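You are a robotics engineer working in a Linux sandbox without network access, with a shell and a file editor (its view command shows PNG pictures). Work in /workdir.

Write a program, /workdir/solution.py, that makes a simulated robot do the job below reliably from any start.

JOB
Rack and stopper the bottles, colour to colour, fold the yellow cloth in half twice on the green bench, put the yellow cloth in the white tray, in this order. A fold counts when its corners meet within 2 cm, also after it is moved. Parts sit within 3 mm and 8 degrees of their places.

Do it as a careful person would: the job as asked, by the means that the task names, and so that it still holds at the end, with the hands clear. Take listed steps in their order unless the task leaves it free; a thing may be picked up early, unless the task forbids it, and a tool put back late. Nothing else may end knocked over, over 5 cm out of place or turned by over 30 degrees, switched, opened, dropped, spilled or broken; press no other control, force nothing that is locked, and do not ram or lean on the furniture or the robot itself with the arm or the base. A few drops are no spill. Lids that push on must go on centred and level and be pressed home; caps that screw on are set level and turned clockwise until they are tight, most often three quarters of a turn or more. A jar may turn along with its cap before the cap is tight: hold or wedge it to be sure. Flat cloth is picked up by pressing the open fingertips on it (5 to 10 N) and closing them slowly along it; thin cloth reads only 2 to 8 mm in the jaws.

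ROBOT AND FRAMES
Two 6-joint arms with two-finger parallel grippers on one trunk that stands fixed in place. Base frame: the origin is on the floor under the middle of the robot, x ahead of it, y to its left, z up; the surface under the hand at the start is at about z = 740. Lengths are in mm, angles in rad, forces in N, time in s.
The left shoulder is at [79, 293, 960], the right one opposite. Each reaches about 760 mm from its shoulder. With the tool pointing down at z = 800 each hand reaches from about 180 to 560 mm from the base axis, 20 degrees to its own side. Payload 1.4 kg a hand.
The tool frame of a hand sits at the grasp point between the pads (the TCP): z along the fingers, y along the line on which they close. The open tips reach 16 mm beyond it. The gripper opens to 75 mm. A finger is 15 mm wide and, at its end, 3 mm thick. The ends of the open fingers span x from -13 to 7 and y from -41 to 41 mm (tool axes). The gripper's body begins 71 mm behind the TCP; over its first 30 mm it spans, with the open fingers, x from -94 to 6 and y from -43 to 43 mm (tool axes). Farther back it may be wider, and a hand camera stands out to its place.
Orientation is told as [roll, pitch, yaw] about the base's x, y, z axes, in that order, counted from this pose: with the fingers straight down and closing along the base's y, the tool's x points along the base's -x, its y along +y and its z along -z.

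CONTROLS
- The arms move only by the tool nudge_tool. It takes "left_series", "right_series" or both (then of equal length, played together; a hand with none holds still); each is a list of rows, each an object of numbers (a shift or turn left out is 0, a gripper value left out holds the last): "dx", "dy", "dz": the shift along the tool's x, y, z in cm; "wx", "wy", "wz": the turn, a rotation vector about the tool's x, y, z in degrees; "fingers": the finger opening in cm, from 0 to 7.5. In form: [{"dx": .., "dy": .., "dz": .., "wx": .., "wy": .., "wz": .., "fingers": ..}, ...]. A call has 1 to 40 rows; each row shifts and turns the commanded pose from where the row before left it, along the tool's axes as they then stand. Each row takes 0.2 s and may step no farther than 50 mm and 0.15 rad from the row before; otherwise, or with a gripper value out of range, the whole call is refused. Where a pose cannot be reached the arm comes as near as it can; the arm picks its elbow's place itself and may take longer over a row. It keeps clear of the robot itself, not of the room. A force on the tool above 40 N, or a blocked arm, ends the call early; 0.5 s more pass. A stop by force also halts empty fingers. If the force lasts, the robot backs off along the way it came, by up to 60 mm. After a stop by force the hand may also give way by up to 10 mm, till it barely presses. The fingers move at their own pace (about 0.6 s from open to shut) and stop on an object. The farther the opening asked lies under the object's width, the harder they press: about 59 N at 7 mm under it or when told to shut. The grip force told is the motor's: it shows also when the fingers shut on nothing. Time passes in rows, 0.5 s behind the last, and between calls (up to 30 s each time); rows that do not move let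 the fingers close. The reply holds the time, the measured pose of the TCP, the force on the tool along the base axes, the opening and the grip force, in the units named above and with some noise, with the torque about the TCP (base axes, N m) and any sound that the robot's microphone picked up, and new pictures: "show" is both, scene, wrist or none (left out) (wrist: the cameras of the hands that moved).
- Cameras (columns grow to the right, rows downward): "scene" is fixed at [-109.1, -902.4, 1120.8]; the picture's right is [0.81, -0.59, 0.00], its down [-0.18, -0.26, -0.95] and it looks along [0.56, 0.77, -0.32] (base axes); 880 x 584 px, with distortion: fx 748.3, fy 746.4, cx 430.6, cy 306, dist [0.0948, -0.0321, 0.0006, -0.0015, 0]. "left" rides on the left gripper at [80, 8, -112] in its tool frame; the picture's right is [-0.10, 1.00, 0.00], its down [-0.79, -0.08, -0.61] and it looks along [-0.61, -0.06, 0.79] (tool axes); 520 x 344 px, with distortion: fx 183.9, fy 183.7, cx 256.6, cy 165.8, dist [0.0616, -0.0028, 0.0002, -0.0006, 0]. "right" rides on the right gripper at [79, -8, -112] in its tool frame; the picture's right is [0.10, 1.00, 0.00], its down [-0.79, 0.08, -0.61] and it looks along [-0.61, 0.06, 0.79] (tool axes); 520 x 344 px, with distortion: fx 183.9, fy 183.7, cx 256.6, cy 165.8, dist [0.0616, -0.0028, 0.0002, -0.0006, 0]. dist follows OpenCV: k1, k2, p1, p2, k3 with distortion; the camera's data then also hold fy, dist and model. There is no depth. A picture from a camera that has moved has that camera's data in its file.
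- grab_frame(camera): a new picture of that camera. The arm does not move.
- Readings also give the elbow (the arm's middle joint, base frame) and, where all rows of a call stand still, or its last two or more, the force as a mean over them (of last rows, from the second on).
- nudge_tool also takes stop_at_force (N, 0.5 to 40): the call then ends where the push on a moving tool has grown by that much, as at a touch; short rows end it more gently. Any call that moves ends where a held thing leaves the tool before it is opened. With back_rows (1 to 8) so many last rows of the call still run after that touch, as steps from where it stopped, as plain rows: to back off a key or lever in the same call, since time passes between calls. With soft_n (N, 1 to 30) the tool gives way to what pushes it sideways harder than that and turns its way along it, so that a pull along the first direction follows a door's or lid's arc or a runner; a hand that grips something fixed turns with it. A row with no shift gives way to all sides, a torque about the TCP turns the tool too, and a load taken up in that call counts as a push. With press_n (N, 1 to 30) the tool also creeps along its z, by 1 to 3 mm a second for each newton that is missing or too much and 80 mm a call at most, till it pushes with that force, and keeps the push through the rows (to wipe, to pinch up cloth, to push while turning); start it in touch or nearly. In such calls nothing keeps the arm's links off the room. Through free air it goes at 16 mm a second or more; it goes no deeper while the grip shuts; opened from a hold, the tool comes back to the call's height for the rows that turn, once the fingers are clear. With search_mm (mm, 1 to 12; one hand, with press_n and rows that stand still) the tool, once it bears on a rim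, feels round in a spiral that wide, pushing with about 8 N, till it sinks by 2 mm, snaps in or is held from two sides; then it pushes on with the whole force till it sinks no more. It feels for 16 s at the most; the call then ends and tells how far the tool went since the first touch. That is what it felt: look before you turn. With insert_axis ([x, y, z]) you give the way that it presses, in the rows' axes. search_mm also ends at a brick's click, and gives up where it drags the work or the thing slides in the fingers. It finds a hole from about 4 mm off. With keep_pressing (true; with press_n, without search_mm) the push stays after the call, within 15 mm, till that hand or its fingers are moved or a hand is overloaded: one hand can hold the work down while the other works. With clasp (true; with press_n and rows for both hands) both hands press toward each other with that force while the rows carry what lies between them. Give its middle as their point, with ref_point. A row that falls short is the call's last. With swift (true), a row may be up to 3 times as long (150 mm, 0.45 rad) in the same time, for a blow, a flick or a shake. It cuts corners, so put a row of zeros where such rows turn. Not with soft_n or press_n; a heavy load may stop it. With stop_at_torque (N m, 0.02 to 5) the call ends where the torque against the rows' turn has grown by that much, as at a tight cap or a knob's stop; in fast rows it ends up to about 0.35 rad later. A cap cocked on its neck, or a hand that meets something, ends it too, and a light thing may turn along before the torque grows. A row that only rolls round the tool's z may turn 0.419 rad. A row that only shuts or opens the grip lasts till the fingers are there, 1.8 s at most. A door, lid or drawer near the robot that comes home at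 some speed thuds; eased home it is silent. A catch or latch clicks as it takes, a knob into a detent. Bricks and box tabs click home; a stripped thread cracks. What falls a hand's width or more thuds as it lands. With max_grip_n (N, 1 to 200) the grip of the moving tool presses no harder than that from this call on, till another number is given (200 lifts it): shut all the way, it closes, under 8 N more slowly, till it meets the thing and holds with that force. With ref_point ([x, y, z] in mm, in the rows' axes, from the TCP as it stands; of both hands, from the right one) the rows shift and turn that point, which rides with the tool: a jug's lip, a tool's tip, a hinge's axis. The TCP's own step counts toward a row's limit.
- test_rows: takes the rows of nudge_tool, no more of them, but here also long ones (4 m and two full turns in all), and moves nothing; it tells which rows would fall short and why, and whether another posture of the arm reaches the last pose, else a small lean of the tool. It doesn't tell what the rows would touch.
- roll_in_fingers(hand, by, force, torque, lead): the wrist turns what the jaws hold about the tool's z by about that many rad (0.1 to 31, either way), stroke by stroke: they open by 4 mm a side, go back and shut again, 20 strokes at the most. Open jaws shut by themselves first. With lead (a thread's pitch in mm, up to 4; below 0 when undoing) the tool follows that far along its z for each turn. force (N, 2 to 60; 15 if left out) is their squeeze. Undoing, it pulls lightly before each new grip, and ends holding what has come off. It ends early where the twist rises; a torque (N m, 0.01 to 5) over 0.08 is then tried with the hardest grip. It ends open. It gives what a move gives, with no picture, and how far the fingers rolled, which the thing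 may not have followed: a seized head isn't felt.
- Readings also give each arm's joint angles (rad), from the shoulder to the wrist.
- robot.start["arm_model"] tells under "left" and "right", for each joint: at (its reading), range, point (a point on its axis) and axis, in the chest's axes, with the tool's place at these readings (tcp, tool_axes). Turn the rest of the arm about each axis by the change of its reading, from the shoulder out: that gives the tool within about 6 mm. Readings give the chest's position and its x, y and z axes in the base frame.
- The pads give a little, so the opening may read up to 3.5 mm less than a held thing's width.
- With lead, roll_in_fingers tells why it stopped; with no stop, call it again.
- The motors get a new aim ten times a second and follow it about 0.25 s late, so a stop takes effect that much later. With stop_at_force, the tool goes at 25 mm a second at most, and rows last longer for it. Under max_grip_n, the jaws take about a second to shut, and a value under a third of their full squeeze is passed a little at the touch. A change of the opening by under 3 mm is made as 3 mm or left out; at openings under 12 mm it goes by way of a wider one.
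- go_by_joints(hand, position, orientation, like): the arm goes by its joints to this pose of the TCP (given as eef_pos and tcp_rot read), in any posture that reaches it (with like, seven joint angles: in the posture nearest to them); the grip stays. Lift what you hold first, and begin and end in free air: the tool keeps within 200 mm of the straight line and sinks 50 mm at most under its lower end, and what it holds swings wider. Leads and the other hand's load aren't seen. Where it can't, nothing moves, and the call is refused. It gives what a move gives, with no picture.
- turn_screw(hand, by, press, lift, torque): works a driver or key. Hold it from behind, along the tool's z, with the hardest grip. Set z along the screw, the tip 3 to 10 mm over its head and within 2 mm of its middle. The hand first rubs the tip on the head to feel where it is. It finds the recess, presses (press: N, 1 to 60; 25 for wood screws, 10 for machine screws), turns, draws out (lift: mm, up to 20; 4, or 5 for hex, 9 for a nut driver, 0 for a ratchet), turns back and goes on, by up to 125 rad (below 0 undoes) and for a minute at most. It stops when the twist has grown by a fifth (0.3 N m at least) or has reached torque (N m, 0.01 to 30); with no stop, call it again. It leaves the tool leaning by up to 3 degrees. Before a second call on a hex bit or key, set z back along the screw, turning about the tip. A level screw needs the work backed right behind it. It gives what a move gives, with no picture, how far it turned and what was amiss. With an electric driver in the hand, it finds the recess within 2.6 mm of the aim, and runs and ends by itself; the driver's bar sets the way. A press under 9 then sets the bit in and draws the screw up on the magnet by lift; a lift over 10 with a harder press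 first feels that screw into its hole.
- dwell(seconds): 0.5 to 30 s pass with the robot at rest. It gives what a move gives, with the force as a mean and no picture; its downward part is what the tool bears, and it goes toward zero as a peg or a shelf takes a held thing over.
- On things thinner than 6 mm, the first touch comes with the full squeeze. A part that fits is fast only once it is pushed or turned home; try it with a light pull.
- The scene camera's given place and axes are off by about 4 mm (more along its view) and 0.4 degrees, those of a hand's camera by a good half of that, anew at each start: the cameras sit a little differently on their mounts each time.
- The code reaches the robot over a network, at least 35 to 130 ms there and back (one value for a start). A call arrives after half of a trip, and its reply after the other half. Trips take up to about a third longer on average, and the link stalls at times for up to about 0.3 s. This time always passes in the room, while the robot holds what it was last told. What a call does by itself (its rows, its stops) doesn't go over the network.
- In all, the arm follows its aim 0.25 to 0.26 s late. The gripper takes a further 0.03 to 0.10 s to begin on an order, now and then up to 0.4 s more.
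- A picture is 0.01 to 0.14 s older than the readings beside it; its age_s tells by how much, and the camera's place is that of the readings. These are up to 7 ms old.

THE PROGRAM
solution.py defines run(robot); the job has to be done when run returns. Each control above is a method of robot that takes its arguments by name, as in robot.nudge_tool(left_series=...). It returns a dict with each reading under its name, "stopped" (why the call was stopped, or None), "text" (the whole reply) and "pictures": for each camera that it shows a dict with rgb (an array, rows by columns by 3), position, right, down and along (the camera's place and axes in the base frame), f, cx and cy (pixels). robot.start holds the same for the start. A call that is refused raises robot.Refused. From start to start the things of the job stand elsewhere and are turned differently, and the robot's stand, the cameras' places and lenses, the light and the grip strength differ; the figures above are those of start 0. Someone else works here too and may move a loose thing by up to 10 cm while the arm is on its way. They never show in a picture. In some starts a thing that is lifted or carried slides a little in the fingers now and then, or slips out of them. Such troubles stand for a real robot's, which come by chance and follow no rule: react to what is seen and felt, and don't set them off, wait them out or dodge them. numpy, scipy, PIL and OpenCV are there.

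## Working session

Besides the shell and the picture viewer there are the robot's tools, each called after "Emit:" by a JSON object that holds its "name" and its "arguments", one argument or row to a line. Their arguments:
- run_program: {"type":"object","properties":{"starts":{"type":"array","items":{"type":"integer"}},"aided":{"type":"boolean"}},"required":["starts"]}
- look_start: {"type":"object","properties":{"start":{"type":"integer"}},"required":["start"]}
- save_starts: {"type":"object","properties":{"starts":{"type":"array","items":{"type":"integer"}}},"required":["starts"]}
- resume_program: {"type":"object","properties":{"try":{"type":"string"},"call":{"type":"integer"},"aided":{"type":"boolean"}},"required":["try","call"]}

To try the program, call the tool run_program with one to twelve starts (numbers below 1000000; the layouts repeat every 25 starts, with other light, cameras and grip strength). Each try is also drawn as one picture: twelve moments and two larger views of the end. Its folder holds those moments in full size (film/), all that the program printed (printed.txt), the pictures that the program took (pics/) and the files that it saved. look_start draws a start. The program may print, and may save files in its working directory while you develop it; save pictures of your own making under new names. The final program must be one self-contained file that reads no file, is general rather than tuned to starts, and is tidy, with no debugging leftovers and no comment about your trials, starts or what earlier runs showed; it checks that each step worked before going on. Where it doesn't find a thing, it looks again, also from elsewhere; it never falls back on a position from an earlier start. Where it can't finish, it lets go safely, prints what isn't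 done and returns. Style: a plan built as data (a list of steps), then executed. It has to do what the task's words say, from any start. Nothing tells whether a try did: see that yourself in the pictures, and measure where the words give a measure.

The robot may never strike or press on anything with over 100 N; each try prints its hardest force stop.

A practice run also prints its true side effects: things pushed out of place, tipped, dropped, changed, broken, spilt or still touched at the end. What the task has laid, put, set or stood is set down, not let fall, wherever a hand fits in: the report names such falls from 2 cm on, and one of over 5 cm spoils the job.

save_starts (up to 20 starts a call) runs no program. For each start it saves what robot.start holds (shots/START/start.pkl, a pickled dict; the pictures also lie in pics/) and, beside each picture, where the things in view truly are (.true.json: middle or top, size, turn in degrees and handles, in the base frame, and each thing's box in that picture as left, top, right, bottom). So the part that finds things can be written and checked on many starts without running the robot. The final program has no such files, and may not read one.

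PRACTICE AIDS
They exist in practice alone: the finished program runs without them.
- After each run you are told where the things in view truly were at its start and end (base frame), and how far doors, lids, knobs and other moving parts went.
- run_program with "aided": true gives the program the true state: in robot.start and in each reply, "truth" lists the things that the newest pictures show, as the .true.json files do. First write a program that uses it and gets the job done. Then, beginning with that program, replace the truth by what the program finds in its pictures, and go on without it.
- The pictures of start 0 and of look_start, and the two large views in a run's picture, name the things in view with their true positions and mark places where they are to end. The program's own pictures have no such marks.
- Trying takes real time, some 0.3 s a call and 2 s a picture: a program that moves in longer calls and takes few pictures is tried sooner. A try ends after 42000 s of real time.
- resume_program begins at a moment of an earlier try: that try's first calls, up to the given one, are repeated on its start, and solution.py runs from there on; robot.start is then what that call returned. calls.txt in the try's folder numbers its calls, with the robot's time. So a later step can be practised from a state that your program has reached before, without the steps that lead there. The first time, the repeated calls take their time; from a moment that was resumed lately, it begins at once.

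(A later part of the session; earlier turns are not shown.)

```bash
cd /workdir/dev; cat m6_cloth.py m7_plan.py
```

```text
# ---------------------------------------------------------------- the cloth

TIP = np.array([5.0, 0.0, 16.0])
PINCH_OPENING, SCOOP_OPENING, SIDE_INSET, HEM_INSET = 42.0, 36.0, 20.0, 44.0
EVERYTHING = ("ring", "bottle", "stopper", "tray", "corner")


def tip_at(point, height, tilt, heading, roll=0.0, tip=TIP):
    """The tool's pose with its fingertips over a point, this high over the bench."""
    axes = aim(tilt, heading, roll)
    return pose(np.r_[point[:2], BENCH + height] - axes @ tip, axes)


def tip_of(arm):
    return apply(arm.pose, TIP)


def least_tilt(arm, poses_for):
    """The steepest lean of the fingers at which the arm reaches all the poses."""
    for tilt in range(10, 45, 5):
        if all(arm.room(goal) > 14 for goal in poses_for(tilt)):
            return tilt
    raise Trouble(f"the cloth is out of the {arm.side} arm's reach")


def cloth_size(world):
    """The cloth's depth away from the robot and its width."""
    near_right, far_right, far_left, near_left = world.cloth
    return np.linalg.norm([far_right + far_left - near_right - near_left,
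                           near_left + far_left - near_right - far_right], axis=1) / 2


def cloth_heading(world):
    near_right, far_right, far_left, near_left = world.cloth
    return bearing(near_left + far_left - near_right - far_right) - 90


def find_tray(cell):
    """Find the white tray and look at it from several sides, which also tells how the right arm is off."""
    arm, tray = cell.right, cell.world["white tray"]
    cell.rise(arm, BENCH + 170)
    for y in (-380, -260, -480, -140):
        cell.move(arm, pose([400, y, BENCH + 210], aim(12, 0)), fingers=75)
        cell.look(arm, EVERYTHING)
        if tray.seen:
            break
    else:
        raise Trouble("cannot find the white tray")
    for back, left, height, tilt, heading in ((110, -50, 150, 5, 40), (50, 70, 170, 20, -40), (120, 100, 190, 15, 15)):
        goal = pose(tray.foot + [-back, left, height], aim(tilt, heading))
        if arm.room(goal) > 8:
            cell.move(arm, goal)
            cell.look(arm, EVERYTHING)


def find_cloth(cell, arm, looks=1):
    """Look at the cloth from one place after another until each corner was seen."""
    world = cell.world
    for corner in world.corners:
        corner.sightings = 0
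    cell.rise(arm, BENCH + 170)
    for ahead, aside in ((20, 0.3), (-10, 0), (50, 0.15), (-40, 0.45), (80, 0), (20, -0.15), (-70, 0.2), (20, 0.6)):
        x, y = world.cloth_edge
        spot = np.array([max(x + ahead, 255), y + aside * (arm.base[1] - y), BENCH + 190])
        goal = pose(spot, aim(20, 0, -np.clip((arm.base[1] - spot[1]) / 25, -15, 15)))
        if arm.room(goal) > 8:
            cell.move(arm, goal, fingers=12)
            rim = cell.look(arm, EVERYTHING).cloth_rim()[0]
            if len(rim):
                world.cloth_edge = rim[:, 0].min(), (rim[:, 1].min() + rim[:, 1].max()) / 2
            if all(corner.sightings >= looks for corner in world.corners):
                return
    if not all(corner.sightings for corner in world.corners):
        raise Trouble("cannot find the corners of the cloth")


def find_cloth_and_tray(cell):
    world = cell.world
    world.forget_cloth()
    world.cloth_edge = world.cloth_edge or tuple(world["blue ring"].foot[:2] - [70, 320])
    cell.park(cell.right)
    find_cloth(cell, cell.left)
    cell.park(cell.left)
    find_tray(cell)
    cell.park(cell.right)


def cloth_is(world, shares, tolerance):
    """Whether the cloth's depth and width are these shares of what they were when it lay open."""
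    return np.all(np.abs(cloth_size(world) - world.flat_size * shares) < tolerance)


def check_flat(cell):
    """The cloth must lie open, as a rectangle."""
    world = cell.world
    near_right, far_right, far_left, near_left = world.cloth
    world.flat_size = cloth_size(world)
    print("RESULT flat", cloth_size(world), cloth_heading(world), world["white tray"].place)
    if np.linalg.norm(near_right + far_left - far_right - near_left) > 25 or world.flat_size.min() < 150:
        raise Trouble("the cloth does not lie open")


def check_halved(cell):
    find_cloth(cell, cell.right)
    print("RESULT half", cloth_size(cell.world), cloth_heading(cell.world), spread())
    if not cloth_is(cell.world, (0.5, 1), (14, 25)):
        raise Trouble("the cloth does not lie folded in half")


def check_quartered(cell):
    find_cloth(cell, cell.right, 2)
    print("RESULT quarter", cloth_size(cell.world), cloth_heading(cell.world), spread())
    if not cloth_is(cell.world, (0.5, 0.5), (25, 25)):
        raise Trouble("the cloth does not lie folded in four")


def check_in_tray(cell):
    """All that is seen of the cloth must lie within the tray's rim."""
    arm, tray = cell.right, cell.world["white tray"]
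    cell.rise(arm, BENCH + 170)
    spot = tray.foot + [-90, 20, 190]
    cell.move(arm, pose(spot, aim(15, 0)), fingers=12)
    rim = cell.look(arm, ["tray"]).cloth_rim(BENCH + TRAY_FLOOR + 5)[0]
    inside = np.all(np.abs(apply(inverse(tray.frame), rim)[:, :2]) < TRAY_HALF, axis=1)
    print("RESULT end", len(rim), inside.mean(), spread())
    if len(rim) < 100 or inside.mean() < 0.98:
        raise Trouble("the cloth does not lie within the tray")


def press_on(cell, spots, tilts, force):
    """Set the open fingertips on the cloth and press; spots() tells each hand's point and heading."""
    world, arms = cell.world, list(tilts)
    drift = {arm: np.zeros(2) for arm in arms}

    def goals(height, roll=0):
        return {arm: tip_at(point - drift[arm], height, tilts[arm], heading, -roll * np.sin(np.radians(heading)))
                for arm, (point, heading) in spots().items() if arm in arms}

    for height, roll in ((130, 15), (70, 5), (30, 0)):
        cell.move_both(goals(height, roll), fingers=PINCH_OPENING)
        cell.look_both(arms, EVERYTHING)
    for attempt in range(8):
        cell.move_both(goals(10), step=10)
        cell.move_both(goals(1), step=4, free=False)
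        cell.push(arms, force)
        for arm in arms:
            world.touch(arm, TIP, BENCH + 1.5, 1.5)
        cell.look_both(arms, ["corner"])
        misses = {arm: tip_of(arm)[:2] - point for arm, (point, _) in spots().items()}
        arms = [arm for arm in arms if abs(misses[arm] @ arm.pose[:2, 1]) > 1.8 + 0.2 * attempt
                or np.linalg.norm(misses[arm]) > 7]
        if not arms:
            return cell.push(list(tilts), force)
        for arm in arms:
            drift[arm] += 0.6 * misses[arm]
        cell.push(arms, 0)
        cell.move_both({arm: shifted(arm.pose, UP * 25) for arm in arms}, step=10)
    raise Trouble("cannot set the fingers on the middle of the cloth")


def closing(opening):
    """Openings that shut the fingers slowly."""
    return [*np.linspace(opening, 12, int((opening - 12) / 3.3) + 1)[1:], 6, 0]


def shut_on_cloth(cell, rows, least):
    """Play rows that shut the fingers; they must end with at least this much cloth between them."""
    try:
        cell.send({arm: series + [{}, {}] for arm, series in rows.items()}, max_grip_n=200)
    except Trouble:
        cell.grip(rows, 0, rows=4)
    if min(arm.width for arm in rows) < least:
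        raise Trouble("the fingers did not get hold of the cloth")


def pinch(cell, arms, least):
    """Gather a ridge of cloth between the pressing fingers."""
    rows = [row for width in closing(PINCH_OPENING) for row in ({"fingers": width / 10, "dz": 0.001}, {"dz": -0.001})]
    cell.world.forget_cloth([corner.place[2] - BENCH for corner in cell.world.corners])
    shut_on_cloth(cell, dict.fromkeys(arms, rows), least)


def expect_cloth(cell, shares, tolerance):
    """Look for the cloth if it was handled since; it must lie as the step needs it."""
    if not all(corner.known for corner in cell.world.corners):
        find_cloth(cell, cell.right)
    if not cloth_is(cell.world, shares, tolerance):
        raise Trouble("the cloth lies rumpled")


def fold_lengthwise(cell):
    """With both hands, lift the cloth by its middle line and lay it down with the crease toward the robot."""
    world, left, right = cell.world, cell.left, cell.right

    def spots():
        near_right, far_right, far_left, near_left = world.cloth
        heading = cloth_heading(world)
        inward = SIDE_INSET * toward(heading + 90)
        return {left: ((near_left + far_left) / 2 - inward, heading - 90),
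                right: ((near_right + far_right) / 2 + inward, heading + 90)}

    def course(arm, point, heading, tilt):
        side = 1 if arm is left else -1
        y = world.cloth[:, 1].mean() + side * span / 2
        return [tip_at(point, 30, tilt, heading), tip_at(point, 100, tilt, heading, 12 * side)] + [
            tip_at((x, y), height, tilt, -90 * side, roll * side) for x, height, roll in
            ((505, 160, 20), (505, 160, 20), (490, 132, 20), (440, 122, 20), (380, 90, 15), (290, 10, 0))]

    expect_cloth(cell, (1, 1), (45, 25))
    cell.park(left, right)
    span = cloth_size(world)[1] - 2 * SIDE_INSET
    tilts = {arm: least_tilt(arm, lambda tilt: course(arm, *spot, tilt)) for arm, spot in spots().items()}
    press_on(cell, spots, tilts, 6)
    before, headings = world.cloth, {arm: heading for arm, (_, heading) in spots().items()}
    span = np.linalg.norm(tip_of(left) - tip_of(right))
    courses = {arm: course(arm, tip_of(arm), headings[arm], tilts[arm]) for arm in tilts}
    pinch(cell, tilts, 1.2)
    cell.look_both(tilts, ["corner"])
    print("RESULT pinch 1", (world.cloth - before).round(1).tolist(), left.width, right.width)
    cell.push(tilts, 0)
    cell.trace([dict(zip(courses, station)) for station in zip(*courses.values())])
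    cell.grip(tilts, 24)
    world.forget_cloth((5, 3, 3, 5))
    world.cloth_edge = tuple((tip_of(left) + tip_of(right))[:2] / 2)
    cell.move_both({arm: shifted(arm.pose, UP * 100) for arm in tilts}, step=12)
    cell.look_both(tilts, ["corner"])
    cell.park(left, right)


def fold_across(cell):
    """With the right hand, lift the doubled cloth by its middle and lay it down with the crease to the right."""
    world, arm = cell.world, cell.right

    def spots():
        heading = cloth_heading(world)
        return {arm: (world.cloth[1:3].mean(0) - HEM_INSET * toward(heading), heading)}

    def course(point, heading, tilt):
        return [tip_at(point, 30, tilt, heading), tip_at(point + [0, 20], 120, tilt, heading, 10)] + [
            tip_at(point + [0, y], height, tilt, 0, 30) for y, height in
            ((70, 185), (110, 180), (100, 158), (-15, 135), (-135, 12))]

    expect_cloth(cell, (0.5, 1), (20, 60))
    cell.move(cell.left, pose([230, 480, BENCH + 200], aim(10, 30)))
    tilt = least_tilt(arm, lambda tilt: course(*spots()[arm], tilt))
    press_on(cell, spots, {arm: tilt}, 7)
    before, stations = world.cloth, course(tip_of(arm)[:2], cloth_heading(world), tilt)
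    pinch(cell, [arm], 1.2)
    cell.look(arm, ["corner"])
    print("RESULT pinch 2", (world.cloth - before)[1:3].round(1).tolist(), arm.width, tilt)
    cell.push([arm], 0)
    cell.trace([{arm: station} for station in stations], step=9)
    print("RESULT laid", spread())
    cell.grip([arm], 24)
    world.forget_cloth((12, 9, 5, 7))
    world.cloth_edge = tuple(tip_of(arm)[:2] + [-75, 80])
    cell.move(arm, shifted(arm.pose, UP * 100), step=12)


def scoop(cell, arm, foot, heading, tilt):
    """Slide the lower finger under the raised crease and shut the upper one on it."""
    def lower_tip(width):
        return TIP - [0, width / 2 + 3, 0]

    def at(back, height, width=SCOOP_OPENING):
        return tip_at(foot - back * toward(heading + 90), height, tilt, heading, 35, lower_tip(width))

    cell.move(arm, at(24, 50), fingers=SCOOP_OPENING)
    cell.move(arm, at(24, 8), step=10)
    cell.move(arm, at(24, 0), step=4, free=False)
    cell.push([arm], 3)
    cell.world.touch(arm, lower_tip(SCOOP_OPENING), BENCH, 0.5)
    cell.push([arm], 0)
    cell.move(arm, at(24, 8), step=4)
    cell.move(arm, at(17, 4), at(0, 2.7), step=4, free=False)
    widths = closing(SCOOP_OPENING)
    postures, leads = arm.plan([at(0, 4 - 2 * width / SCOOP_OPENING, width) for width in widths for _ in range(2)])
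    rows, arm.lead = arm.rows_to(postures, leads), leads[-1]
    for row, width in zip(rows[::2], widths):
        row["fingers"] = width / 10
    cell.world.forget_cloth((12, 9, 5, 7))
    shut_on_cloth(cell, {arm: rows}, 1.2)


def lay_in_tray(cell):
    """Take the folded cloth by its crease and draw it over the rim into the tray."""
    world, arm, tray = cell.world, cell.right, cell.world["white tray"]
    expect_cloth(cell, (0.5, 0.5), (30, 30))
    near_right, far_right = world.cloth[:2]
    heading = bearing(far_right - near_right)
    foot = far_right - HEM_INSET * toward(heading) + 8 * toward(heading + 90)
    along = (np.degrees(tray.place[3]) + 45) % 90 - 45
    middle = tray.foot[:2] + (60 - HEM_INSET) * toward(along)

    def course(tilt):
        return [tip_at(foot, 40, tilt, heading, 35), tip_at(foot + [0, 50], 120, tilt, heading, 30)] + [
            tip_at(middle + y * toward(along + 90) - x * toward(along), height, tilt, along, roll) for x, y, height, roll in
            ((80, 240, 178, 25), (0, 215, 178, 25), (0, 190, 165, 25), (0, 100, 145, 20), (0, 20, 95, 15), (0, -75, 20, 15))]

    tilt = least_tilt(arm, course)
    scoop(cell, arm, foot, heading, tilt)
    print("RESULT scoop", heading, arm.width, tilt, spread())
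    cell.trace([{arm: station} for station in course(tilt)[:4]], step=12)
    print("RESULT hang", spread())
    cell.trace([{arm: station} for station in course(tilt)[4:]], step=9)
    cell.grip([arm], 26)
    world.forget_cloth((13, 13, 8, 8))
    cell.move(arm, shifted(arm.pose, UP * 60), step=12)


# ---------------------------------------------------------------- the job

class Step(NamedTuple):
    name: str
    act: Callable
    check: Callable
    about: tuple = ()
    tries: int = 4


def check_parts_found(cell):
    if not all(thing.known for thing in parts(cell.world)):
        raise Trouble("not all parts were found")


PLAN = [
    Step("find the rack, the bottles and the stoppers", find_parts, check_parts_found, tries=2),
    *[Step(f"rack the {colour} bottle", fit, check_fit, (f"{colour} bottle",), 6) for colour in COLOURS],
    *[Step(f"stopper the {colour} bottle", fit, check_fit, (f"{colour} stopper",), 6) for colour in COLOURS],
    Step("find the cloth and the tray", find_cloth_and_tray, check_flat, tries=2),
    Step("fold the cloth in half", fold_lengthwise, check_halved),
    Step("fold the cloth in half again", fold_across, check_quartered),
    Step("put the cloth in the white tray", lay_in_tray, check_in_tray),
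]


def let_go(cell):
    """Set down what the fingers hold, open them and lift the hands clear."""
    for arm in cell.arms.values():
        if arm.push:
            cell.push([arm], 0)
    arm = cell.left
    if arm.load and fits(arm, arm.load.thing):
        set_down(cell)
    if arm.load:
        thing, fallen = arm.load.thing, np.r_[held_foot(arm)[:2], BENCH + TRAY_FLOOR]
        arm.load, thing.held = None, False
        cell.world.unseat(thing)
        cell.world.put(thing, fallen, 15, 2.0)
    for arm in cell.arms.values():
        if arm.pose[2, 3] < BENCH + 165:
            cell.grip([arm], min(arm.width + 22, 75))
            cell.rise(arm, BENCH + 170, step=15)


def carry_out(cell, step):
    """Do a step and check it, again if need be; True if it worked."""
    for _ in range(step.tries):
        try:
            step.act(cell, *step.about)
            step.check(cell, *step.about)
            return True
        except Trouble as trouble:
            print(f"Trying to {step.name}: {trouble}.")
        for _ in range(3):
            with suppress(Trouble):
                let_go(cell)
                break
    return False


def run(robot):
    cell, left_to_do = Cell(robot), list(PLAN)
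    while left_to_do and carry_out(cell, left_to_do[0]):
        left_to_do.pop(0)
    with suppress(Trouble):
        cell.park(cell.left, cell.right)
    print("Not done: " + "; ".join(step.name for step in left_to_do) + "." if left_to_do else "The job is done.")
```

```bash
cd /workdir/dev; cat m2_vision.py | head -320
```

```text
# ---------------------------------------------------------------- pictures

FINGER_TIP = np.array([[6, 0, 16], [6, 3, 16], [-8, 0, 16], [6, 8, -15], [6, 0, -15], [-24, 0, -15]])
FINGER_ROOT = np.array([[6, 8, -15], [6, 0, -15], [-24, 0, -15], [6, 24, -50], [6, 27, -66], [6, 0, -66],
                        [-88, 0, -66]])
PALM = np.array([[8, -64, -60], [8, 64, -60], [8, -45, -105], [8, 45, -105], [-30, -45, -150], [-30, 45, -150]])
EDGE_WEIGHTS = {"red": (1, -0.6, -0.6), "blue": (-1, -0.1, 0.8), "black": (-0.4, -0.4, -0.3),
                "white": (1.5, -1.6, 0.1), "yellow": (1, -0.3, -0.7)}
BENCH_COLOUR = np.array([127.0, 150.0, 135.0])
WORK_AREA = np.array([[220.0, -700.0], [730.0, 620.0]])


def in_work_area(points):
    return np.all((points[:, :2] > WORK_AREA[0]) & (points[:, :2] < WORK_AREA[1]), axis=1)


def ramp(values, low, high):
    return np.clip((values - low) / (high - low), 0, 1)


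def sample(image, pixels):
    return map_coordinates(image, [pixels[..., 1], pixels[..., 0]], order=1, mode="nearest")


class View:
    """A picture, the pose of its camera and what of it the grippers hide."""

    def __init__(self, picture):
        axes = np.column_stack([picture["right"], picture["down"], picture["along"]])
        self.given = pose(picture["position"], Rotation.from_matrix(axes).as_matrix())
        self.camera = self.given
        self.focal = np.array([picture["f"], picture.get("fy", picture["f"])])
        self.centre = np.array([picture["cx"], picture["cy"]])
        self.distortion = np.array(picture.get("dist", np.zeros(5)), float)
        self.rgb = self.balanced(np.asarray(picture["rgb"], np.float32))
        self.hidden = np.zeros(self.rgb.shape[:2], np.uint8)
        red, green, blue = cv2.GaussianBlur(self.rgb, (0, 0), 0.6).transpose(2, 0, 1)
        total = red + green + blue + 30
        self.shares = {
            "red": ramp((red - np.maximum(green, blue) - abs(green - blue)) / total, 0.05, 0.13),
            "blue": ramp((blue - np.maximum(red, green)) / total, 0.025, 0.08),
            "yellow": ramp((np.minimum(red, green) - blue) / total, 0.07, 0.13) * (red > 0.95 * green),
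        }
        plain = 1 - np.maximum(self.shares["red"], self.shares["blue"])
        self.shares["black"] = ramp(np.maximum(np.maximum(red, green), blue), 95, 73) * plain
        self.shares["green"] = ramp((green - np.maximum(red, blue)) / total, 0.005, 0.02)
        self.shares["white"] = (ramp((green - red) / total, 0.038, 0.018) * ramp(green, 70, 100)
                                * plain * (1 - self.shares["yellow"]))

    @staticmethod
    def balanced(rgb):
        """The picture with its brightness and colour cast set by the green bench."""
        red, green, blue = rgb.transpose(2, 0, 1)
        bench = (green > 1.07 * red) & (green > 1.04 * blue) & (green > 70)
        if bench.mean() < 0.02:
            return rgb
        return rgb * np.clip(BENCH_COLOUR / np.median(rgb[bench], axis=0), 0.7, 1.45).astype(np.float32)

    @property
    def eye(self):
        return self.camera[:3, 3]

    def project(self, points, camera=None):
        camera = self.camera if camera is None else camera
        local = (np.asarray(points, float) - camera[:3, 3]) @ camera[:3, :3]
        depth = np.maximum(local[..., 2], 1.0)
        x, y = local[..., 0] / depth, local[..., 1] / depth
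        k1, k2, p1, p2, k3 = self.distortion
        square = np.minimum(x * x + y * y, 4.0)
        radial = 1 + square * (k1 + square * (k2 + square * k3))
        return np.stack([x * radial + 2 * p1 * x * y + p2 * (square + 2 * x * x),
                         y * radial + 2 * p2 * x * y + p1 * (square + 2 * y * y)], -1) * self.focal + self.centre

    def rays(self, pixels):
        matrix = np.array([[self.focal[0], 0, self.centre[0]], [0, self.focal[1], self.centre[1]], [0, 0, 1]])
        flat = cv2.undistortPoints(np.asarray(pixels, float).reshape(-1, 1, 2), matrix, self.distortion)
        return np.c_[flat.reshape(-1, 2), np.ones(len(flat))] @ self.camera[:3, :3].T

    def on_plane(self, pixels, height):
        rays = self.rays(pixels)
        return self.eye + rays * ((height - self.eye[2]) / np.minimum(rays[:, 2], -1e-3))[:, None]

    def hide(self, points, margin=2):
        """Mark the convex hull of these points as hidden."""
        points = points[(points - self.eye) @ self.camera[:3, 2] > 10]
        if len(points) > 2:
            hull = cv2.convexHull(np.clip(self.project(points), -4000, 4000).round().astype(np.int32))
            cv2.fillConvexPoly(self.hidden, hull, 1)
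            cv2.polylines(self.hidden, [hull], True, 1, 2 * margin)

    def hide_gripper(self, tool, width, margin=2):
        for hull in (FINGER_TIP, FINGER_ROOT):
            for side in (-1, 1):
                self.hide(apply(tool, (hull + [0, width / 2, 0]) * [1, side, 1]), margin)
        self.hide(apply(tool, PALM), margin)

    def shows(self, pixels):
        size = np.array(self.hidden.shape[::-1])
        inside = np.all((pixels > 2) & (pixels < size - 3), axis=-1)
        cells = np.clip(pixels, 0, size - 1).round().astype(int)
        return inside & (self.hidden[cells[..., 1], cells[..., 0]] == 0)

    def edges(self, colour, points, inward, reach):
        """Look across an outline for the colour's edge: its pixels, normals and where there was one."""
        pixels = self.project(points)
        along = unit(self.project(points + 0.2 * np.cross(inward, unit(points - self.eye))) - pixels)
        normals = along[:, ::-1] * [-1, 1]
        normals *= np.sign(np.sum((self.project(points + 0.2 * inward) - pixels) * normals, 1))[:, None]
        steps = np.arange(-reach - 1.5, reach + 1.51, 0.25)
        across = pixels[:, None] + steps[None, :, None] * normals[:, None]
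        image = self.rgb @ np.array(EDGE_WEIGHTS[colour], np.float32)
        profile = sum(sample(image, across + k * along[:, None]) for k in (-1, 0, 1)) / 3
        slope = 4 * gaussian_filter1d(profile, 2.6, axis=1, order=1, mode="nearest")
        best, each = np.argmax(slope[:, 6:-6], 1) + 6, np.arange(len(points))
        before, peak, after = slope[each, best - 1], slope[each, best], slope[each, best + 1]
        offset = steps[best] + 0.125 * np.clip((before - after) / np.minimum(before - 2 * peak + after, -1e-6), -1, 1)
        found = pixels + offset[:, None] * normals
        sharp = (peak > 6) & (peak >= before) & (peak >= after)
        coloured = sample(self.shares[colour], found + 1.5 * normals) > 0.25
        return found, normals, sharp & coloured & self.shows(found)

    def cloth_rim(self, height=BENCH + 2):
        """The rim of the yellow patches on the bench, and where it is the cloth's own and not cut off."""
        patch = cv2.morphologyEx(((self.shares["yellow"] > 0.5) & (self.hidden == 0)).astype(np.uint8),
                                 cv2.MORPH_OPEN, np.ones((2, 2)))
        blind = cv2.dilate(self.hidden, np.ones((7, 7)), borderValue=1)
        points, own = [np.zeros((0, 3))], [np.zeros(0, bool)]
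        for contour in cv2.findContours(patch, cv2.RETR_EXTERNAL, cv2.CHAIN_APPROX_NONE)[0]:
            if cv2.contourArea(contour) > 150:
                rim = self.on_plane(contour[:, 0], height)
                if np.mean(in_work_area(rim)) > 0.8:
                    points.append(rim)
                    own.append(blind[contour[:, 0, 1], contour[:, 0, 0]] == 0)
        return np.vstack(points), np.concatenate(own)

    def cloth_corner(self, rim, own, diagonal):
        """The pixel of the cloth's corner that lies farthest along this diagonal; None if it is not in sight."""
        tip = rim[np.argmax(rim[:, :2] @ diagonal)]
        distance = np.linalg.norm(rim - tip, axis=1)
        if not own[distance < 15].all() or np.linalg.norm(tip - self.eye) > 3.5 * (self.eye[2] - BENCH):
            return None
        across, normals, offsets = np.cross(UP, np.r_[diagonal, 0]), [], []
        for side in (-1, 1):
            leg = rim[own & (distance > 10) & (distance < 40) & (side * (rim - tip) @ across > 0)]
            if len(leg) < 4:
                return None
            along = unit(np.mean(leg - tip, axis=0))
            points, inward = tip + np.arange(6, 40, 2)[:, None] * along, side * np.cross(UP, along)
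            pixels, sides, good = self.edges("yellow", points, np.tile(inward, (len(points), 1)), 3)
            good &= sample(self.shares["green"], pixels - 4 * sides) > 0.4
            if good.sum() < 7:
                return None
            found = self.on_plane(pixels[good], tip[2])[:, :2].astype(np.float32)
            dx, dy, x, y = cv2.fitLine(found, cv2.DIST_HUBER, 0, 0.01, 0.01).ravel()
            normals.append([-dy, dx])
            offsets.append(dx * y - dy * x)
        if abs(np.linalg.det(normals)) < 0.7:
            return None
        corner = np.r_[np.linalg.solve(normals, offsets), tip[2]]
        return self.project(corner) if np.linalg.norm(corner - tip) < 12 else None


# ---------------------------------------------------------------- things

RING_OUTER, RING_INNER, RING_FLOOR, RING_TOP = 28.8, 23.35, 10.0, 26.0
BOTTLE_RADIUS, BAND_LOW, BAND_HIGH, BOTTLE_SHOULDER, BOTTLE_TOP, NECK_RADIUS = 22.3, 20.0, 30.1, 42.0, 78.0, 8.5
HEAD_RADIUS, HEAD_LOW, HEAD_HIGH, STOPPER_TOP = 8.25, 13.4, 28.2, 42.0
TRAY_HALF, TRAY_RIM, TRAY_FLOOR = np.array([135.0, 120.0]), 24.0, 4.0
DIAGONALS = {"near right": (-1, -1), "far right": (1, -1), "far left": (1, 1), "near left": (-1, 1)}


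class Thing:
    """A rigid thing on the bench; place is the x, y, z of its foot and its turn about z."""

    SOLIDS = {"ring": [(RING_OUTER, RING_TOP)], "stopper": [(HEAD_RADIUS, HEAD_HIGH), (2.5, STOPPER_TOP)],
              "bottle": [(BOTTLE_RADIUS, BOTTLE_SHOULDER), (NECK_RADIUS, BOTTLE_TOP)], "tray": []}
    LEVEL = {"ring": RING_TOP, "bottle": 25.0, "stopper": 21.0, "tray": 15.0}

    def __init__(self, kind, colour):
        self.kind, self.colour = kind, colour
        self.name = f"{colour} {kind}"
        self.place = np.array([0, 0, BENCH + (TRAY_FLOOR if kind in ("bottle", "stopper") else 0), 0.0])
        self.known = self.seen = self.held = False
        self.seat = self.guest = None
        self.sightings = 0

    @property
    def foot(self):
        return self.place[:3].copy()

    @property
    def frame(self):
        return pose(self.place[:3], turn(UP * self.place[3]))

    def outline(self, eye):
        """Points on the edges of its colour as seen from eye, and the way into the colour, in its frame."""
        return joined(self.tray_edges(eye) if self.kind == "tray" else self.round_edges(eye), eye)

    def round_edges(self, eye):
        distance, toward = np.hypot(eye[0], eye[1]), np.arctan2(eye[1], eye[0])
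        angles = np.radians(np.arange(-176, 180, 16 if self.kind == "stopper" else 8))
        facing = np.cos(angles)

        def arc(radius, height, where, outward, upward):
            radial = circle(1, 0, toward + angles[where])
            return radial * radius + UP * height, np.cross(UP, radial), outward * radial + upward * UP

        def flanks(radius, low, high):
            half = np.arccos(min(radius / distance, 1))
            radial = circle(1, 0, toward + np.repeat([-half, half], 4))
            return radial * radius + np.tile(np.linspace(low + 3, high - 3, 4), 2)[:, None] * UP, UP, -radial

        if self.kind == "bottle":
            near = facing > BOTTLE_RADIUS / distance + 0.12
            return [arc(BOTTLE_RADIUS, BAND_LOW, near, 0, 1), arc(BOTTLE_RADIUS, BAND_HIGH, near, 0, -1)]
        if self.kind == "stopper":
            return [arc(HEAD_RADIUS, HEAD_LOW, facing > HEAD_RADIUS / distance + 0.1, -1, 1),
                    arc(HEAD_RADIUS, HEAD_HIGH, (facing < 0) & (facing > -0.8), -1, -1),
                    flanks(HEAD_RADIUS, HEAD_LOW, HEAD_HIGH)]
        near = facing - RING_OUTER / distance
        pieces = [arc(RING_OUTER, RING_FLOOR, near > 0.05, -1, 1), arc(RING_OUTER, RING_TOP, near < -0.05, -1, -1)]
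        if distance > 2.5 * RING_OUTER:
            pieces.append(flanks(RING_OUTER, RING_FLOOR, RING_TOP))
        if self.guest is None:
            for height, other in ((RING_TOP, RING_FLOOR), (RING_FLOOR, RING_TOP)):
                rim = circle(RING_INNER, height, toward + angles)
                through = eye + (rim - eye) * (other - eye[2]) / (height - eye[2])
                pieces.append(arc(RING_INNER, height, np.hypot(*through.T[:2]) < RING_INNER - 1.5, 1, 0))
        return pieces

    @staticmethod
    def tray_edges(eye):
        pieces = []
        for axis in (0, 1):
            for side in (-1, 1):
                outward, along = side * np.eye(3)[axis], np.eye(3)[1 - axis]
                stations = np.linspace(-1, 1, 16)[:, None] * (TRAY_HALF[1 - axis] - 20)
                if eye @ outward - TRAY_HALF[axis] < 0.35 * eye[2]:
                    pieces.append((outward * TRAY_HALF[axis] + stations * along + UP * TRAY_RIM, along, -outward))
        return pieces

    def hides(self, points, eye, frame=None):
        """Which of these points lie behind it."""
        back = inverse(self.frame if frame is None else frame)
        eye, covered = apply(back, eye), np.zeros(len(points), bool)
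        rays = apply(back, points) - eye
        square = np.sum(rays[:, :2] ** 2, 1) + 1e-9
        nearest = -(rays[:, :2] @ eye[:2]) / square
        miss = np.sum((eye[:2] + nearest[:, None] * rays[:, :2]) ** 2, 1)
        for radius, top in self.SOLIDS[self.kind]:
            half = np.sqrt(np.maximum((radius + 0.7) ** 2 - miss, 0) / square)
            enter, leave = np.maximum(nearest - half, 0), np.minimum(nearest + half, 1)
            heights = eye[2] + np.array([enter, leave]) * rays[:, 2]
            covered |= (enter < leave) & (heights.min(0) < top + 0.7) & (heights.max(0) > 0)
        return covered


class Load:
    """A thing in the fingers and its pose in the tool frame."""

    def __init__(self, thing, frame):
        self.thing, self.frame = thing, frame
        self.cover = np.diag(np.square([0.5, 0.5, 0.5, 0.008, 0.012, 0.008]))
        self.seen = self.slid = False


def finger_outline(width, eye):
    """Points on the outline of both fingertips in the tool frame, and the way into the fingers."""
    depths, pieces = np.linspace(12, -6, 7), []
    edges = [(np.c_[np.full(7, 6.7), np.linspace(2.8, 6.0, 7), depths], (0, 0.15, -1), (0, -1, 0)),
             (np.c_[np.linspace(-8.0, -22.2, 7), np.zeros(7), depths], (-0.7, 0, -1), (0, 1, 0)),
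             (np.array([[5.7, 1.2, 16], [5.7, 1.8, 16]]), (0, 1, 0), (-1, 0, 0))]
    for points, along, hint in edges:
        for mirror in np.array([[1, 1, 1], [1, -1, 1]]):
            pieces.append(((points + [0, width / 2, 0]) * mirror, along * mirror, hint * mirror))
    return joined(pieces, eye)


def joined(pieces, eye):
    """One outline from pieces of points, their direction and a hint at the inner side."""
    points, along, hint = (np.vstack([np.broadcast_to(piece[k], piece[0].shape) for piece in pieces])
                           for k in range(3))
    inward = unit(np.cross(along, points - eye))
    return points, inward * np.sign(np.sum(inward * hint, 1))[:, None]


def match(view, thing, points, inward, shifts, least=0.6):
    """How well the outline, moved by each shift, parts the thing's colour from the rest; 0 to 1."""
    depth = max(9.0 if thing.kind == "tray" else 2.2, 1.3 * np.linalg.norm(points.mean(0) - view.eye) / view.focal[0])
    inner, outer = (view.project(points + side * depth * inward + shifts[:, None]) for side in (1, -1))
    shown = view.shows(inner) & view.shows(outer)
    share = view.shares[thing.colour]
    contrast = (sample(share, inner) * (1 - sample(share, outer))) * shown
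    return contrast.sum(1) / np.maximum(shown.sum(1), least * len(points))


def filled(view, frame):
    """Whether a tray in this place would show no bench on its floor."""
    pixels = view.project(apply(frame, grid(1, 0.2) * [*TRAY_HALF - 25, 0]))
    pixels = pixels[view.shows(pixels)]
    return len(pixels) > 50 and np.mean(sample(view.shares["white"] + view.shares["yellow"], pixels) > 0.5) > 0.93


def grid(reach, step):
    steps = np.arange(-reach, reach + step / 2, step)
    x, y = np.meshgrid(steps, steps)
    return np.c_[x.ravel(), y.ravel(), np.zeros(x.size)]
```

```bash
cd /workdir/dev; cat m3_world.py
```

```text
# ---------------------------------------------------------------- the world as estimated

class World:
    """A Kalman filter over the arms' errors and the things' places, fed by the hands' pictures."""

    EDGE_NOISE = 0.45

    def __init__(self, arms):
        self.arms = arms
        self.things = {thing.name: thing for thing in
                       [Thing(kind, colour) for kind in ("ring", "bottle", "stopper") for colour in COLOURS]
                       + [Thing("tray", "white")]}
        self.corners = [Thing("corner", name) for name in DIAGONALS]
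        landmarks = list(self.things.values()) + self.corners
        self.state = np.concatenate([arm.error for arm in arms.values()] + [thing.place for thing in landmarks])
        self.cover = np.eye(len(self.state))
        self.slots, start = {}, 0
        for arm in arms.values():
            slot = self.slots[arm] = np.arange(start, start + len(arm.error))
            arm.error = self.state[start:slot[-1] + 1]
            self.cover[slot, slot] = arm.SPREAD ** 2
            start += len(slot)
        for thing in landmarks:
            self.slots[thing] = np.arange(start, start + 4)
            thing.place = self.state[start:start + 4]
            start += 4
        self.last = {arm: arm.read for arm in arms.values()}
        self.mounted = set()
        self.cloth_edge = self.flat_size = None
        self.forget_cloth()

    def __getitem__(self, name):
        return self.things[name]

    def put(self, thing, place, spread, height_spread=0.3):
        """Forget what was known of a thing's place and assume this one."""
        slot = self.slots[thing]
        thing.place[:len(place)] = place
        self.cover[slot, :] = self.cover[:, slot] = 0
        self.cover[slot, slot] = np.square([spread, spread, height_spread, 0.3])
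        thing.known = True

    def unseat(self, thing):
        """The thing is not where it was put; it may be anywhere near."""
        if thing.seat is not None:
            thing.seat.guest, thing.seat = None, None
            self.put(thing, np.r_[thing.foot[:2], BENCH + TRAY_FLOOR], 15, 2.0)

    def age(self, arm):
        """The play in an arm changes as it moves; things may creep a little."""
        way = gap(self.last[arm], arm.read)
        self.last[arm] = arm.read
        kept = 0.99 * np.exp(-(np.linalg.norm(way[:3]) + 200 * np.linalg.norm(way[3:])) / 120)
        slot = self.slots[arm][arm.SLACK]
        self.state[slot] *= kept
        self.cover[slot, :] *= kept
        self.cover[:, slot] *= kept
        self.cover[slot, slot] += (1 - kept ** 2) * arm.SPREAD[arm.SLACK] ** 2
        for thing in list(self.things.values()) + self.corners:
            slot = self.slots[thing][:2]
            self.cover[slot, slot] += (0.1 if thing.seat is None else 0.3) ** 2

    @staticmethod
    def camera(arm, view, error=None):
        mount = (arm.error if error is None else error)[arm.MOUNT]
        return arm.truly(arm.q, error) @ shifted(inverse(arm.read) @ view.given, mount[:3], mount[3:])

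    def slopes(self, arm, place_of):
        """How a pose that depends on the arm's errors changes with the state."""
        here, slopes = place_of(arm.error), np.zeros((6, len(self.state)))
        for k, spread in enumerate(arm.SPREAD):
            error = arm.error.copy()
            error[k] += 0.01 * spread
            slopes[:, self.slots[arm][k]] = gap(here, place_of(error)) / (0.01 * spread)
        return slopes

    @staticmethod
    def pixel_slopes(view, points, normals):
        """How the pixels of these points move along the normals as the points move."""
        pixels = view.project(points)
        return np.column_stack([np.sum((view.project(points + 0.01 * axis) - pixels) * normals, 1) / 0.01
                                for axis in np.eye(3)])

    def linearise(self, view, camera_slopes, thing, local, pixels, normals):
        points = apply(thing.frame, local)
        pull = self.pixel_slopes(view, points, normals)
        slopes = -np.c_[pull, np.cross(points - view.eye, pull)] @ camera_slopes
        slopes[:, self.slots[thing]] += np.c_[pull, np.cross(points - thing.foot, pull)[:, 2]]
        return slopes, np.sum((pixels - view.project(points)) * normals, 1)

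    def correct(self, prior, slopes, misses, noise):
        """One Gauss-Newton step from the prior state; returns the covariance that it leaves."""
        slopes, misses = slopes / noise[:, None], misses / noise
        cover = np.linalg.solve(np.eye(len(prior)) + self.cover @ slopes.T @ slopes, self.cover)
        self.state[:] = prior + cover @ slopes.T @ (misses + slopes @ (self.state - prior))
        return (cover + cover.T) / 2

    def touch(self, arm, point, height, noise=1.0):
        """Take in that this point of the tool rests at a known height."""
        self.age(arm)
        slopes = self.slopes(arm, lambda error: arm.truly(arm.q, error) @ pose(point))[2:3]
        miss = np.array([height - apply(arm.pose, point)[2]])
        self.cover = self.correct(self.state.copy(), slopes, miss, np.array([noise]))

    def outline(self, view, thing, frame=None):
        """The thing's outline in the base frame, without what other things hide."""
        frame = thing.frame if frame is None else frame
        local, inward = thing.outline(apply(inverse(frame), view.eye))
        points = apply(frame, local)
        clear = np.ones(len(points), bool)
        for other in self.things.values():
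            if other is not thing and other.known and not other.held and other is not thing.seat:
                clear &= ~other.hides(points, view.eye)
        for arm in self.arms.values():
            if arm.load and arm.load.thing is not thing:
                clear &= ~arm.load.thing.hides(points, view.eye, arm.pose @ arm.load.frame)
        return points[clear], inward[clear] @ frame[:3, :3].T

    def search_near(self, view, thing, reach):
        """The best place near the one assumed, its score, and what share of the outline is in sight."""
        points, inward = self.outline(view, thing)
        shown = np.sum(view.shows(view.project(points)))
        if shown < (10 if thing.kind == "stopper" else 18):
            return thing.place, 0.0, 0.0
        shifts = grid(reach, max(1.0, reach / 12))
        scores = match(view, thing, points, inward, shifts, 0.8 * shown / len(points))
        best = np.argmax(scores - 0.1 * np.linalg.norm(shifts, axis=1) / reach)
        whole = len(thing.outline(apply(inverse(thing.frame), view.eye))[0])
        return thing.place + np.r_[shifts[best], 0], scores[best], shown / whole

    def search_all(self, view, thing):
        """The best place anywhere on the bench, and its score."""
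        rows, columns = np.nonzero((view.shares[thing.colour] > 0.6) & (view.hidden == 0))
        best = (thing.place.copy(), 0.0)
        if len(rows) < 8:
            return best
        spots = view.on_plane(np.c_[columns, rows], thing.place[2] + thing.LEVEL[thing.kind])[:, :2]
        spots = spots[in_work_area(spots)]
        tray = thing.kind == "tray"
        spots = spots[np.linalg.norm(spots - view.eye[:2], axis=1) < 450]
        if thing.known:
            spots = spots[np.linalg.norm(spots - thing.place[:2], axis=1) < (330 if tray else 160)]
        cells, counts = np.unique(np.round(spots / (70 if tray else 30)), axis=0, return_counts=True)
        shifts = grid(36, 4) if tray else grid(30, 1.5)
        for cell in cells[counts >= (60 if tray else 4)]:
            for angle in np.radians(np.arange(-90, 90, 6)) if tray else [0.0]:
                frame = pose(np.r_[cell * (70 if tray else 30), thing.place[2]], turn(UP * angle))
                local, inward = thing.outline(apply(inverse(frame), view.eye))
                pick = slice(None, None, 1 if thing.kind == "stopper" else 2)
                scores = match(view, thing, apply(frame, local[pick]), inward[pick] @ frame[:3, :3].T, shifts)
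                for other in self.things.values():
                    rides = thing.kind == "ring" and other.seat is not None
                    if other is not thing and other.known and not (other.held or rides) and other.colour == thing.colour:
                        apart = other.SOLIDS[other.kind][0][0] + thing.SOLIDS[thing.kind][0][0] + 6
                        scores[np.linalg.norm((frame[:3, 3] + shifts - other.foot)[:, :2], axis=1) < apart] = 0
                frame = shifted(frame, shifts[scores.argmax()])
                if scores.max() > best[1] and (not tray or filled(view, frame)):
                    best = np.r_[frame[:3, 3], angle], scores.max()
        return best

    def sight(self, view, thing, camera_slopes):
        """Where the picture roughly shows the thing, or None; a thing that was moved is placed anew."""
        if thing.known:
            spot = apply(thing.frame, [[0, 0, thing.LEVEL[thing.kind]]] * 2)
            pull = self.pixel_slopes(view, spot, np.eye(2))
            slopes = self.linearise(view, camera_slopes, thing, spot - thing.foot, np.zeros((2, 2)), np.eye(2))[0]
            slopes = np.linalg.pinv(pull[:, :2], 1e-3) @ slopes
            doubt = np.sqrt(np.linalg.eigvalsh(slopes @ self.cover @ slopes.T)[-1])
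            place, score, in_sight = self.search_near(view, thing, np.clip(3 * doubt + 2, 4, 45))
            if score > 0.45:
                return place
            if in_sight < 0.6 or thing.seat is not None:
                return None
        if thing.kind in ("bottle", "stopper") and not self[thing.colour + " ring"].known:
            return None
        place, score = self.search_all(view, thing)
        if score < 0.62:
            return None
        moved = thing.known and thing.kind in ("bottle", "stopper")
        thing.sightings = 0
        self.put(thing, place, 100, 2.0 if moved else 0.3)
        while thing.guest:
            thing = thing.guest
            self.put(thing, np.r_[place[:2], thing.place[2]], 3)
        return place

    def observe(self, arm, picture, kinds=("ring", "bottle", "stopper")):
        """Take in a picture of this arm's camera and return its view."""
        self.age(arm)
        view = View(picture)
        if arm not in self.mounted and arm.width > 70:
            self.find_mount(arm, view)
        view.camera = self.camera(arm, view)
        view.hide_gripper(arm.pose, arm.width)
        for other in self.arms.values():
            if other is not arm:
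                view.hide_gripper(other.pose, other.width, 6)
        camera_slopes = self.slopes(arm, lambda error: self.camera(arm, view, error))
        sighted = {}
        for thing in self.things.values():
            thing.seen = False
            place = self.sight(view, thing, camera_slopes) if thing.kind in kinds and not thing.held else None
            if place is not None:
                level = np.array([[0, 0, thing.LEVEL[thing.kind]]] * 2)
                sighted[thing] = level, view.project(level + place[:3]), np.eye(2)
        prior, cover = self.state.copy(), self.cover
        for reaches in ((0, 0), (0, 0), (3, 9), (2, 5), (1.5, 3), (1.5, 2)):
            rows = []
            for thing, rough in sighted.items():
                reach = reaches[thing.kind == "tray"]
                marks = self.marks(view, thing, reach) if reach else rough
                thing.seen = marks is not None
                if thing.seen:
                    slopes, misses = self.linearise(view, camera_slopes, thing, *marks)
                    noise = self.EDGE_NOISE * np.hypot(1, 4 * misses / reach) if reach else np.full(2, 1.5)
                    rows.append((slopes, misses, noise * (1.5 if thing.kind == "tray" else 1)))
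            if not rows:
                self.state[:], cover = prior, self.cover
                break
            slopes, misses, noise = (np.concatenate(part) for part in zip(*rows))
            cover = self.correct(prior, slopes, misses, noise)
            view.camera = self.camera(arm, view)
        self.cover = cover
        view.camera = self.camera(arm, view)
        for thing in sighted:
            thing.sightings += thing.seen
        if "corner" in kinds:
            self.find_corners(arm, view, camera_slopes)
        if arm.load:
            self.find_load(arm, view)
        return view

    def forget_cloth(self, heights=(2, 2, 2, 2)):
        """The cloth has been handled: its corners lie elsewhere, about this high over the bench."""
        for corner, height in zip(self.corners, heights):
            corner.known, corner.sightings, corner.place[2] = False, 0, BENCH + height
            corner.rest = height

    @property
    def cloth(self):
        """The x and y of the cloth's corners: near right, far right, far left, near left."""
        return np.array([corner.place[:2] for corner in self.corners])

    def find_corners(self, arm, view, camera_slopes):
        """Take in the corners of the cloth that the picture shows; if it was moved, start anew."""
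        rim, own = view.cloth_rim()
        found = {}
        for corner, diagonal in zip(self.corners, DIAGONALS.values()):
            pixel = view.cloth_corner(rim, own, diagonal) if len(rim) else None
            corner.seen = pixel is not None
            if corner.seen:
                found[corner] = pixel

        def rows(corner):
            slopes, misses = self.linearise(view, camera_slopes, corner, np.zeros((2, 3)), found[corner], np.eye(2))
            blur = (0.4 + 0.15 * corner.rest) * view.focal[0] / np.linalg.norm(corner.foot - view.eye)
            return slopes, misses, np.full(2, np.hypot(0.5, blur))

        for corner in found:
            if corner.known:
                slopes, misses, noise = rows(corner)
                if misses @ np.linalg.solve(slopes @ self.cover @ slopes.T + np.diag(noise ** 2), misses) > 30:
                    self.forget_cloth([each.rest for each in self.corners])
        for corner, pixel in found.items():
            if not corner.known:
                self.put(corner, view.on_plane([pixel], BENCH + corner.rest)[0], 100, 1.5 + 0.4 * corner.rest)
            corner.sightings += 1
        prior, cover = self.state.copy(), self.cover
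        for _ in range(3 if found else 0):
            cover = self.correct(prior, *(np.concatenate(part) for part in zip(*map(rows, found))))
            view.camera = self.camera(arm, view)
        self.cover = cover

    def find_mount(self, arm, view):
        """Tell from the fingertips in its picture how the camera sits on the hand."""
        prior, slot = self.state.copy(), self.slots[arm][arm.MOUNT]
        for reach in (6.0, 4.0, 2.0, 1.5):
            view.camera = inverse(arm.pose) @ self.camera(arm, view)
            points, inward = finger_outline(arm.width, view.eye)
            pixels, normals, good = view.edges("black", points, inward, reach)
            pull = self.pixel_slopes(view, points, normals)
            slopes = np.zeros((len(points), len(prior)))
            slopes[:, slot] = -np.c_[pull, np.cross(points - view.eye, pull)]
            misses = np.sum((pixels - view.project(points)) * normals, 1)
            noise = np.where(good, 0.4, 1e3) * np.sqrt(1 + (misses / (0.4 * reach)) ** 2)
            cover = self.correct(prior, slopes, misses, noise)
        if np.mean(good & (np.abs(misses) < 0.5)) > 0.8:
            self.cover = cover
            self.mounted.add(arm)
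        else:
            self.state[:] = prior

    def find_load(self, arm, view):
        """Measure how the held thing sits in the fingers; it may have slid."""
        load, tool = arm.load, arm.pose
        thing, middle = load.thing, UP * load.thing.LEVEL[load.thing.kind]
        centred, best = load.frame @ pose(middle), None
        shifts = grid(12, 0.75)[:, [0, 2, 1]]
        for swing in np.radians([0, -8, 8, -16, 16, -25, 25]):
            frame = shifted(centred, 0, [0, swing, 0])
            points, inward = self.outline(view, thing, tool @ frame @ pose(-middle))
            if len(points):
                scores = match(view, thing, points, inward, shifts @ tool[:3, :3].T)
                scores -= 0.012 * np.linalg.norm(shifts, axis=1) + 0.4 * abs(swing)
                if best is None or scores.max() > best[0]:
                    best = scores.max(), shifted(frame, shifts[scores.argmax()])
        load.seen = load.slid = False
        if best is None or best[0] < 0.25:
            return
        downward = np.r_[tool[2, :3] * [1, 0, 1], 0, 0, 0]
        loose = np.diag(np.square([1, 0.3, 1, 0.005, 0.08, 0.005])) + 4 ** 2 * np.outer(downward, downward)
        for cover in (load.cover + 1e-4 * loose, load.cover + loose):
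            frame = best[1]
            for reach in (2.5, 1.5, 1.5, 1.5):
                marks = self.marks(view, thing, reach, tool @ frame @ pose(-middle))
                if marks is None:
                    break
                points = apply(tool @ frame, marks[0] - middle)
                pull = self.pixel_slopes(view, points, marks[2]) @ tool[:3, :3]
                slopes = np.c_[pull, np.cross((marks[0] - middle) @ frame[:3, :3].T, pull)]
                misses = np.sum((marks[1] - view.project(points)) * marks[2], 1)
                noise = self.EDGE_NOISE * np.sqrt(1 + (misses / (0.25 * reach)) ** 2)
                weighted = slopes / noise[:, None]
                after = np.linalg.inv(np.linalg.inv(cover) + weighted.T @ weighted)
                change = after @ weighted.T @ ((misses + slopes @ gap(centred, frame)) / noise)
                frame = shifted(centred, change[:3], change[3:])
            load.seen = marks is not None
            if load.seen and (load.slid or change @ np.linalg.solve(cover, change) < 9):
                load.frame, load.cover = frame @ pose(-middle), after + np.diag(np.square([0.15] * 3 + [0.003] * 3))
                return
            load.slid = True

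    def marks(self, view, thing, reach, frame=None):
        """The edges found for a thing: points in its frame, pixels and normals; None if too few."""
        frame = thing.frame if frame is None else frame
        points, inward = self.outline(view, thing, frame)
        shown = view.shows(view.project(points))
        if shown.sum() < 6:
            return None
        pixels, normals, good = view.edges(thing.colour, points[shown], inward[shown], reach)
        if good.sum() < max(6, 0.45 * shown.sum()):
            return None
        return apply(inverse(frame), points[shown][good]), pixels[good], normals[good]
```

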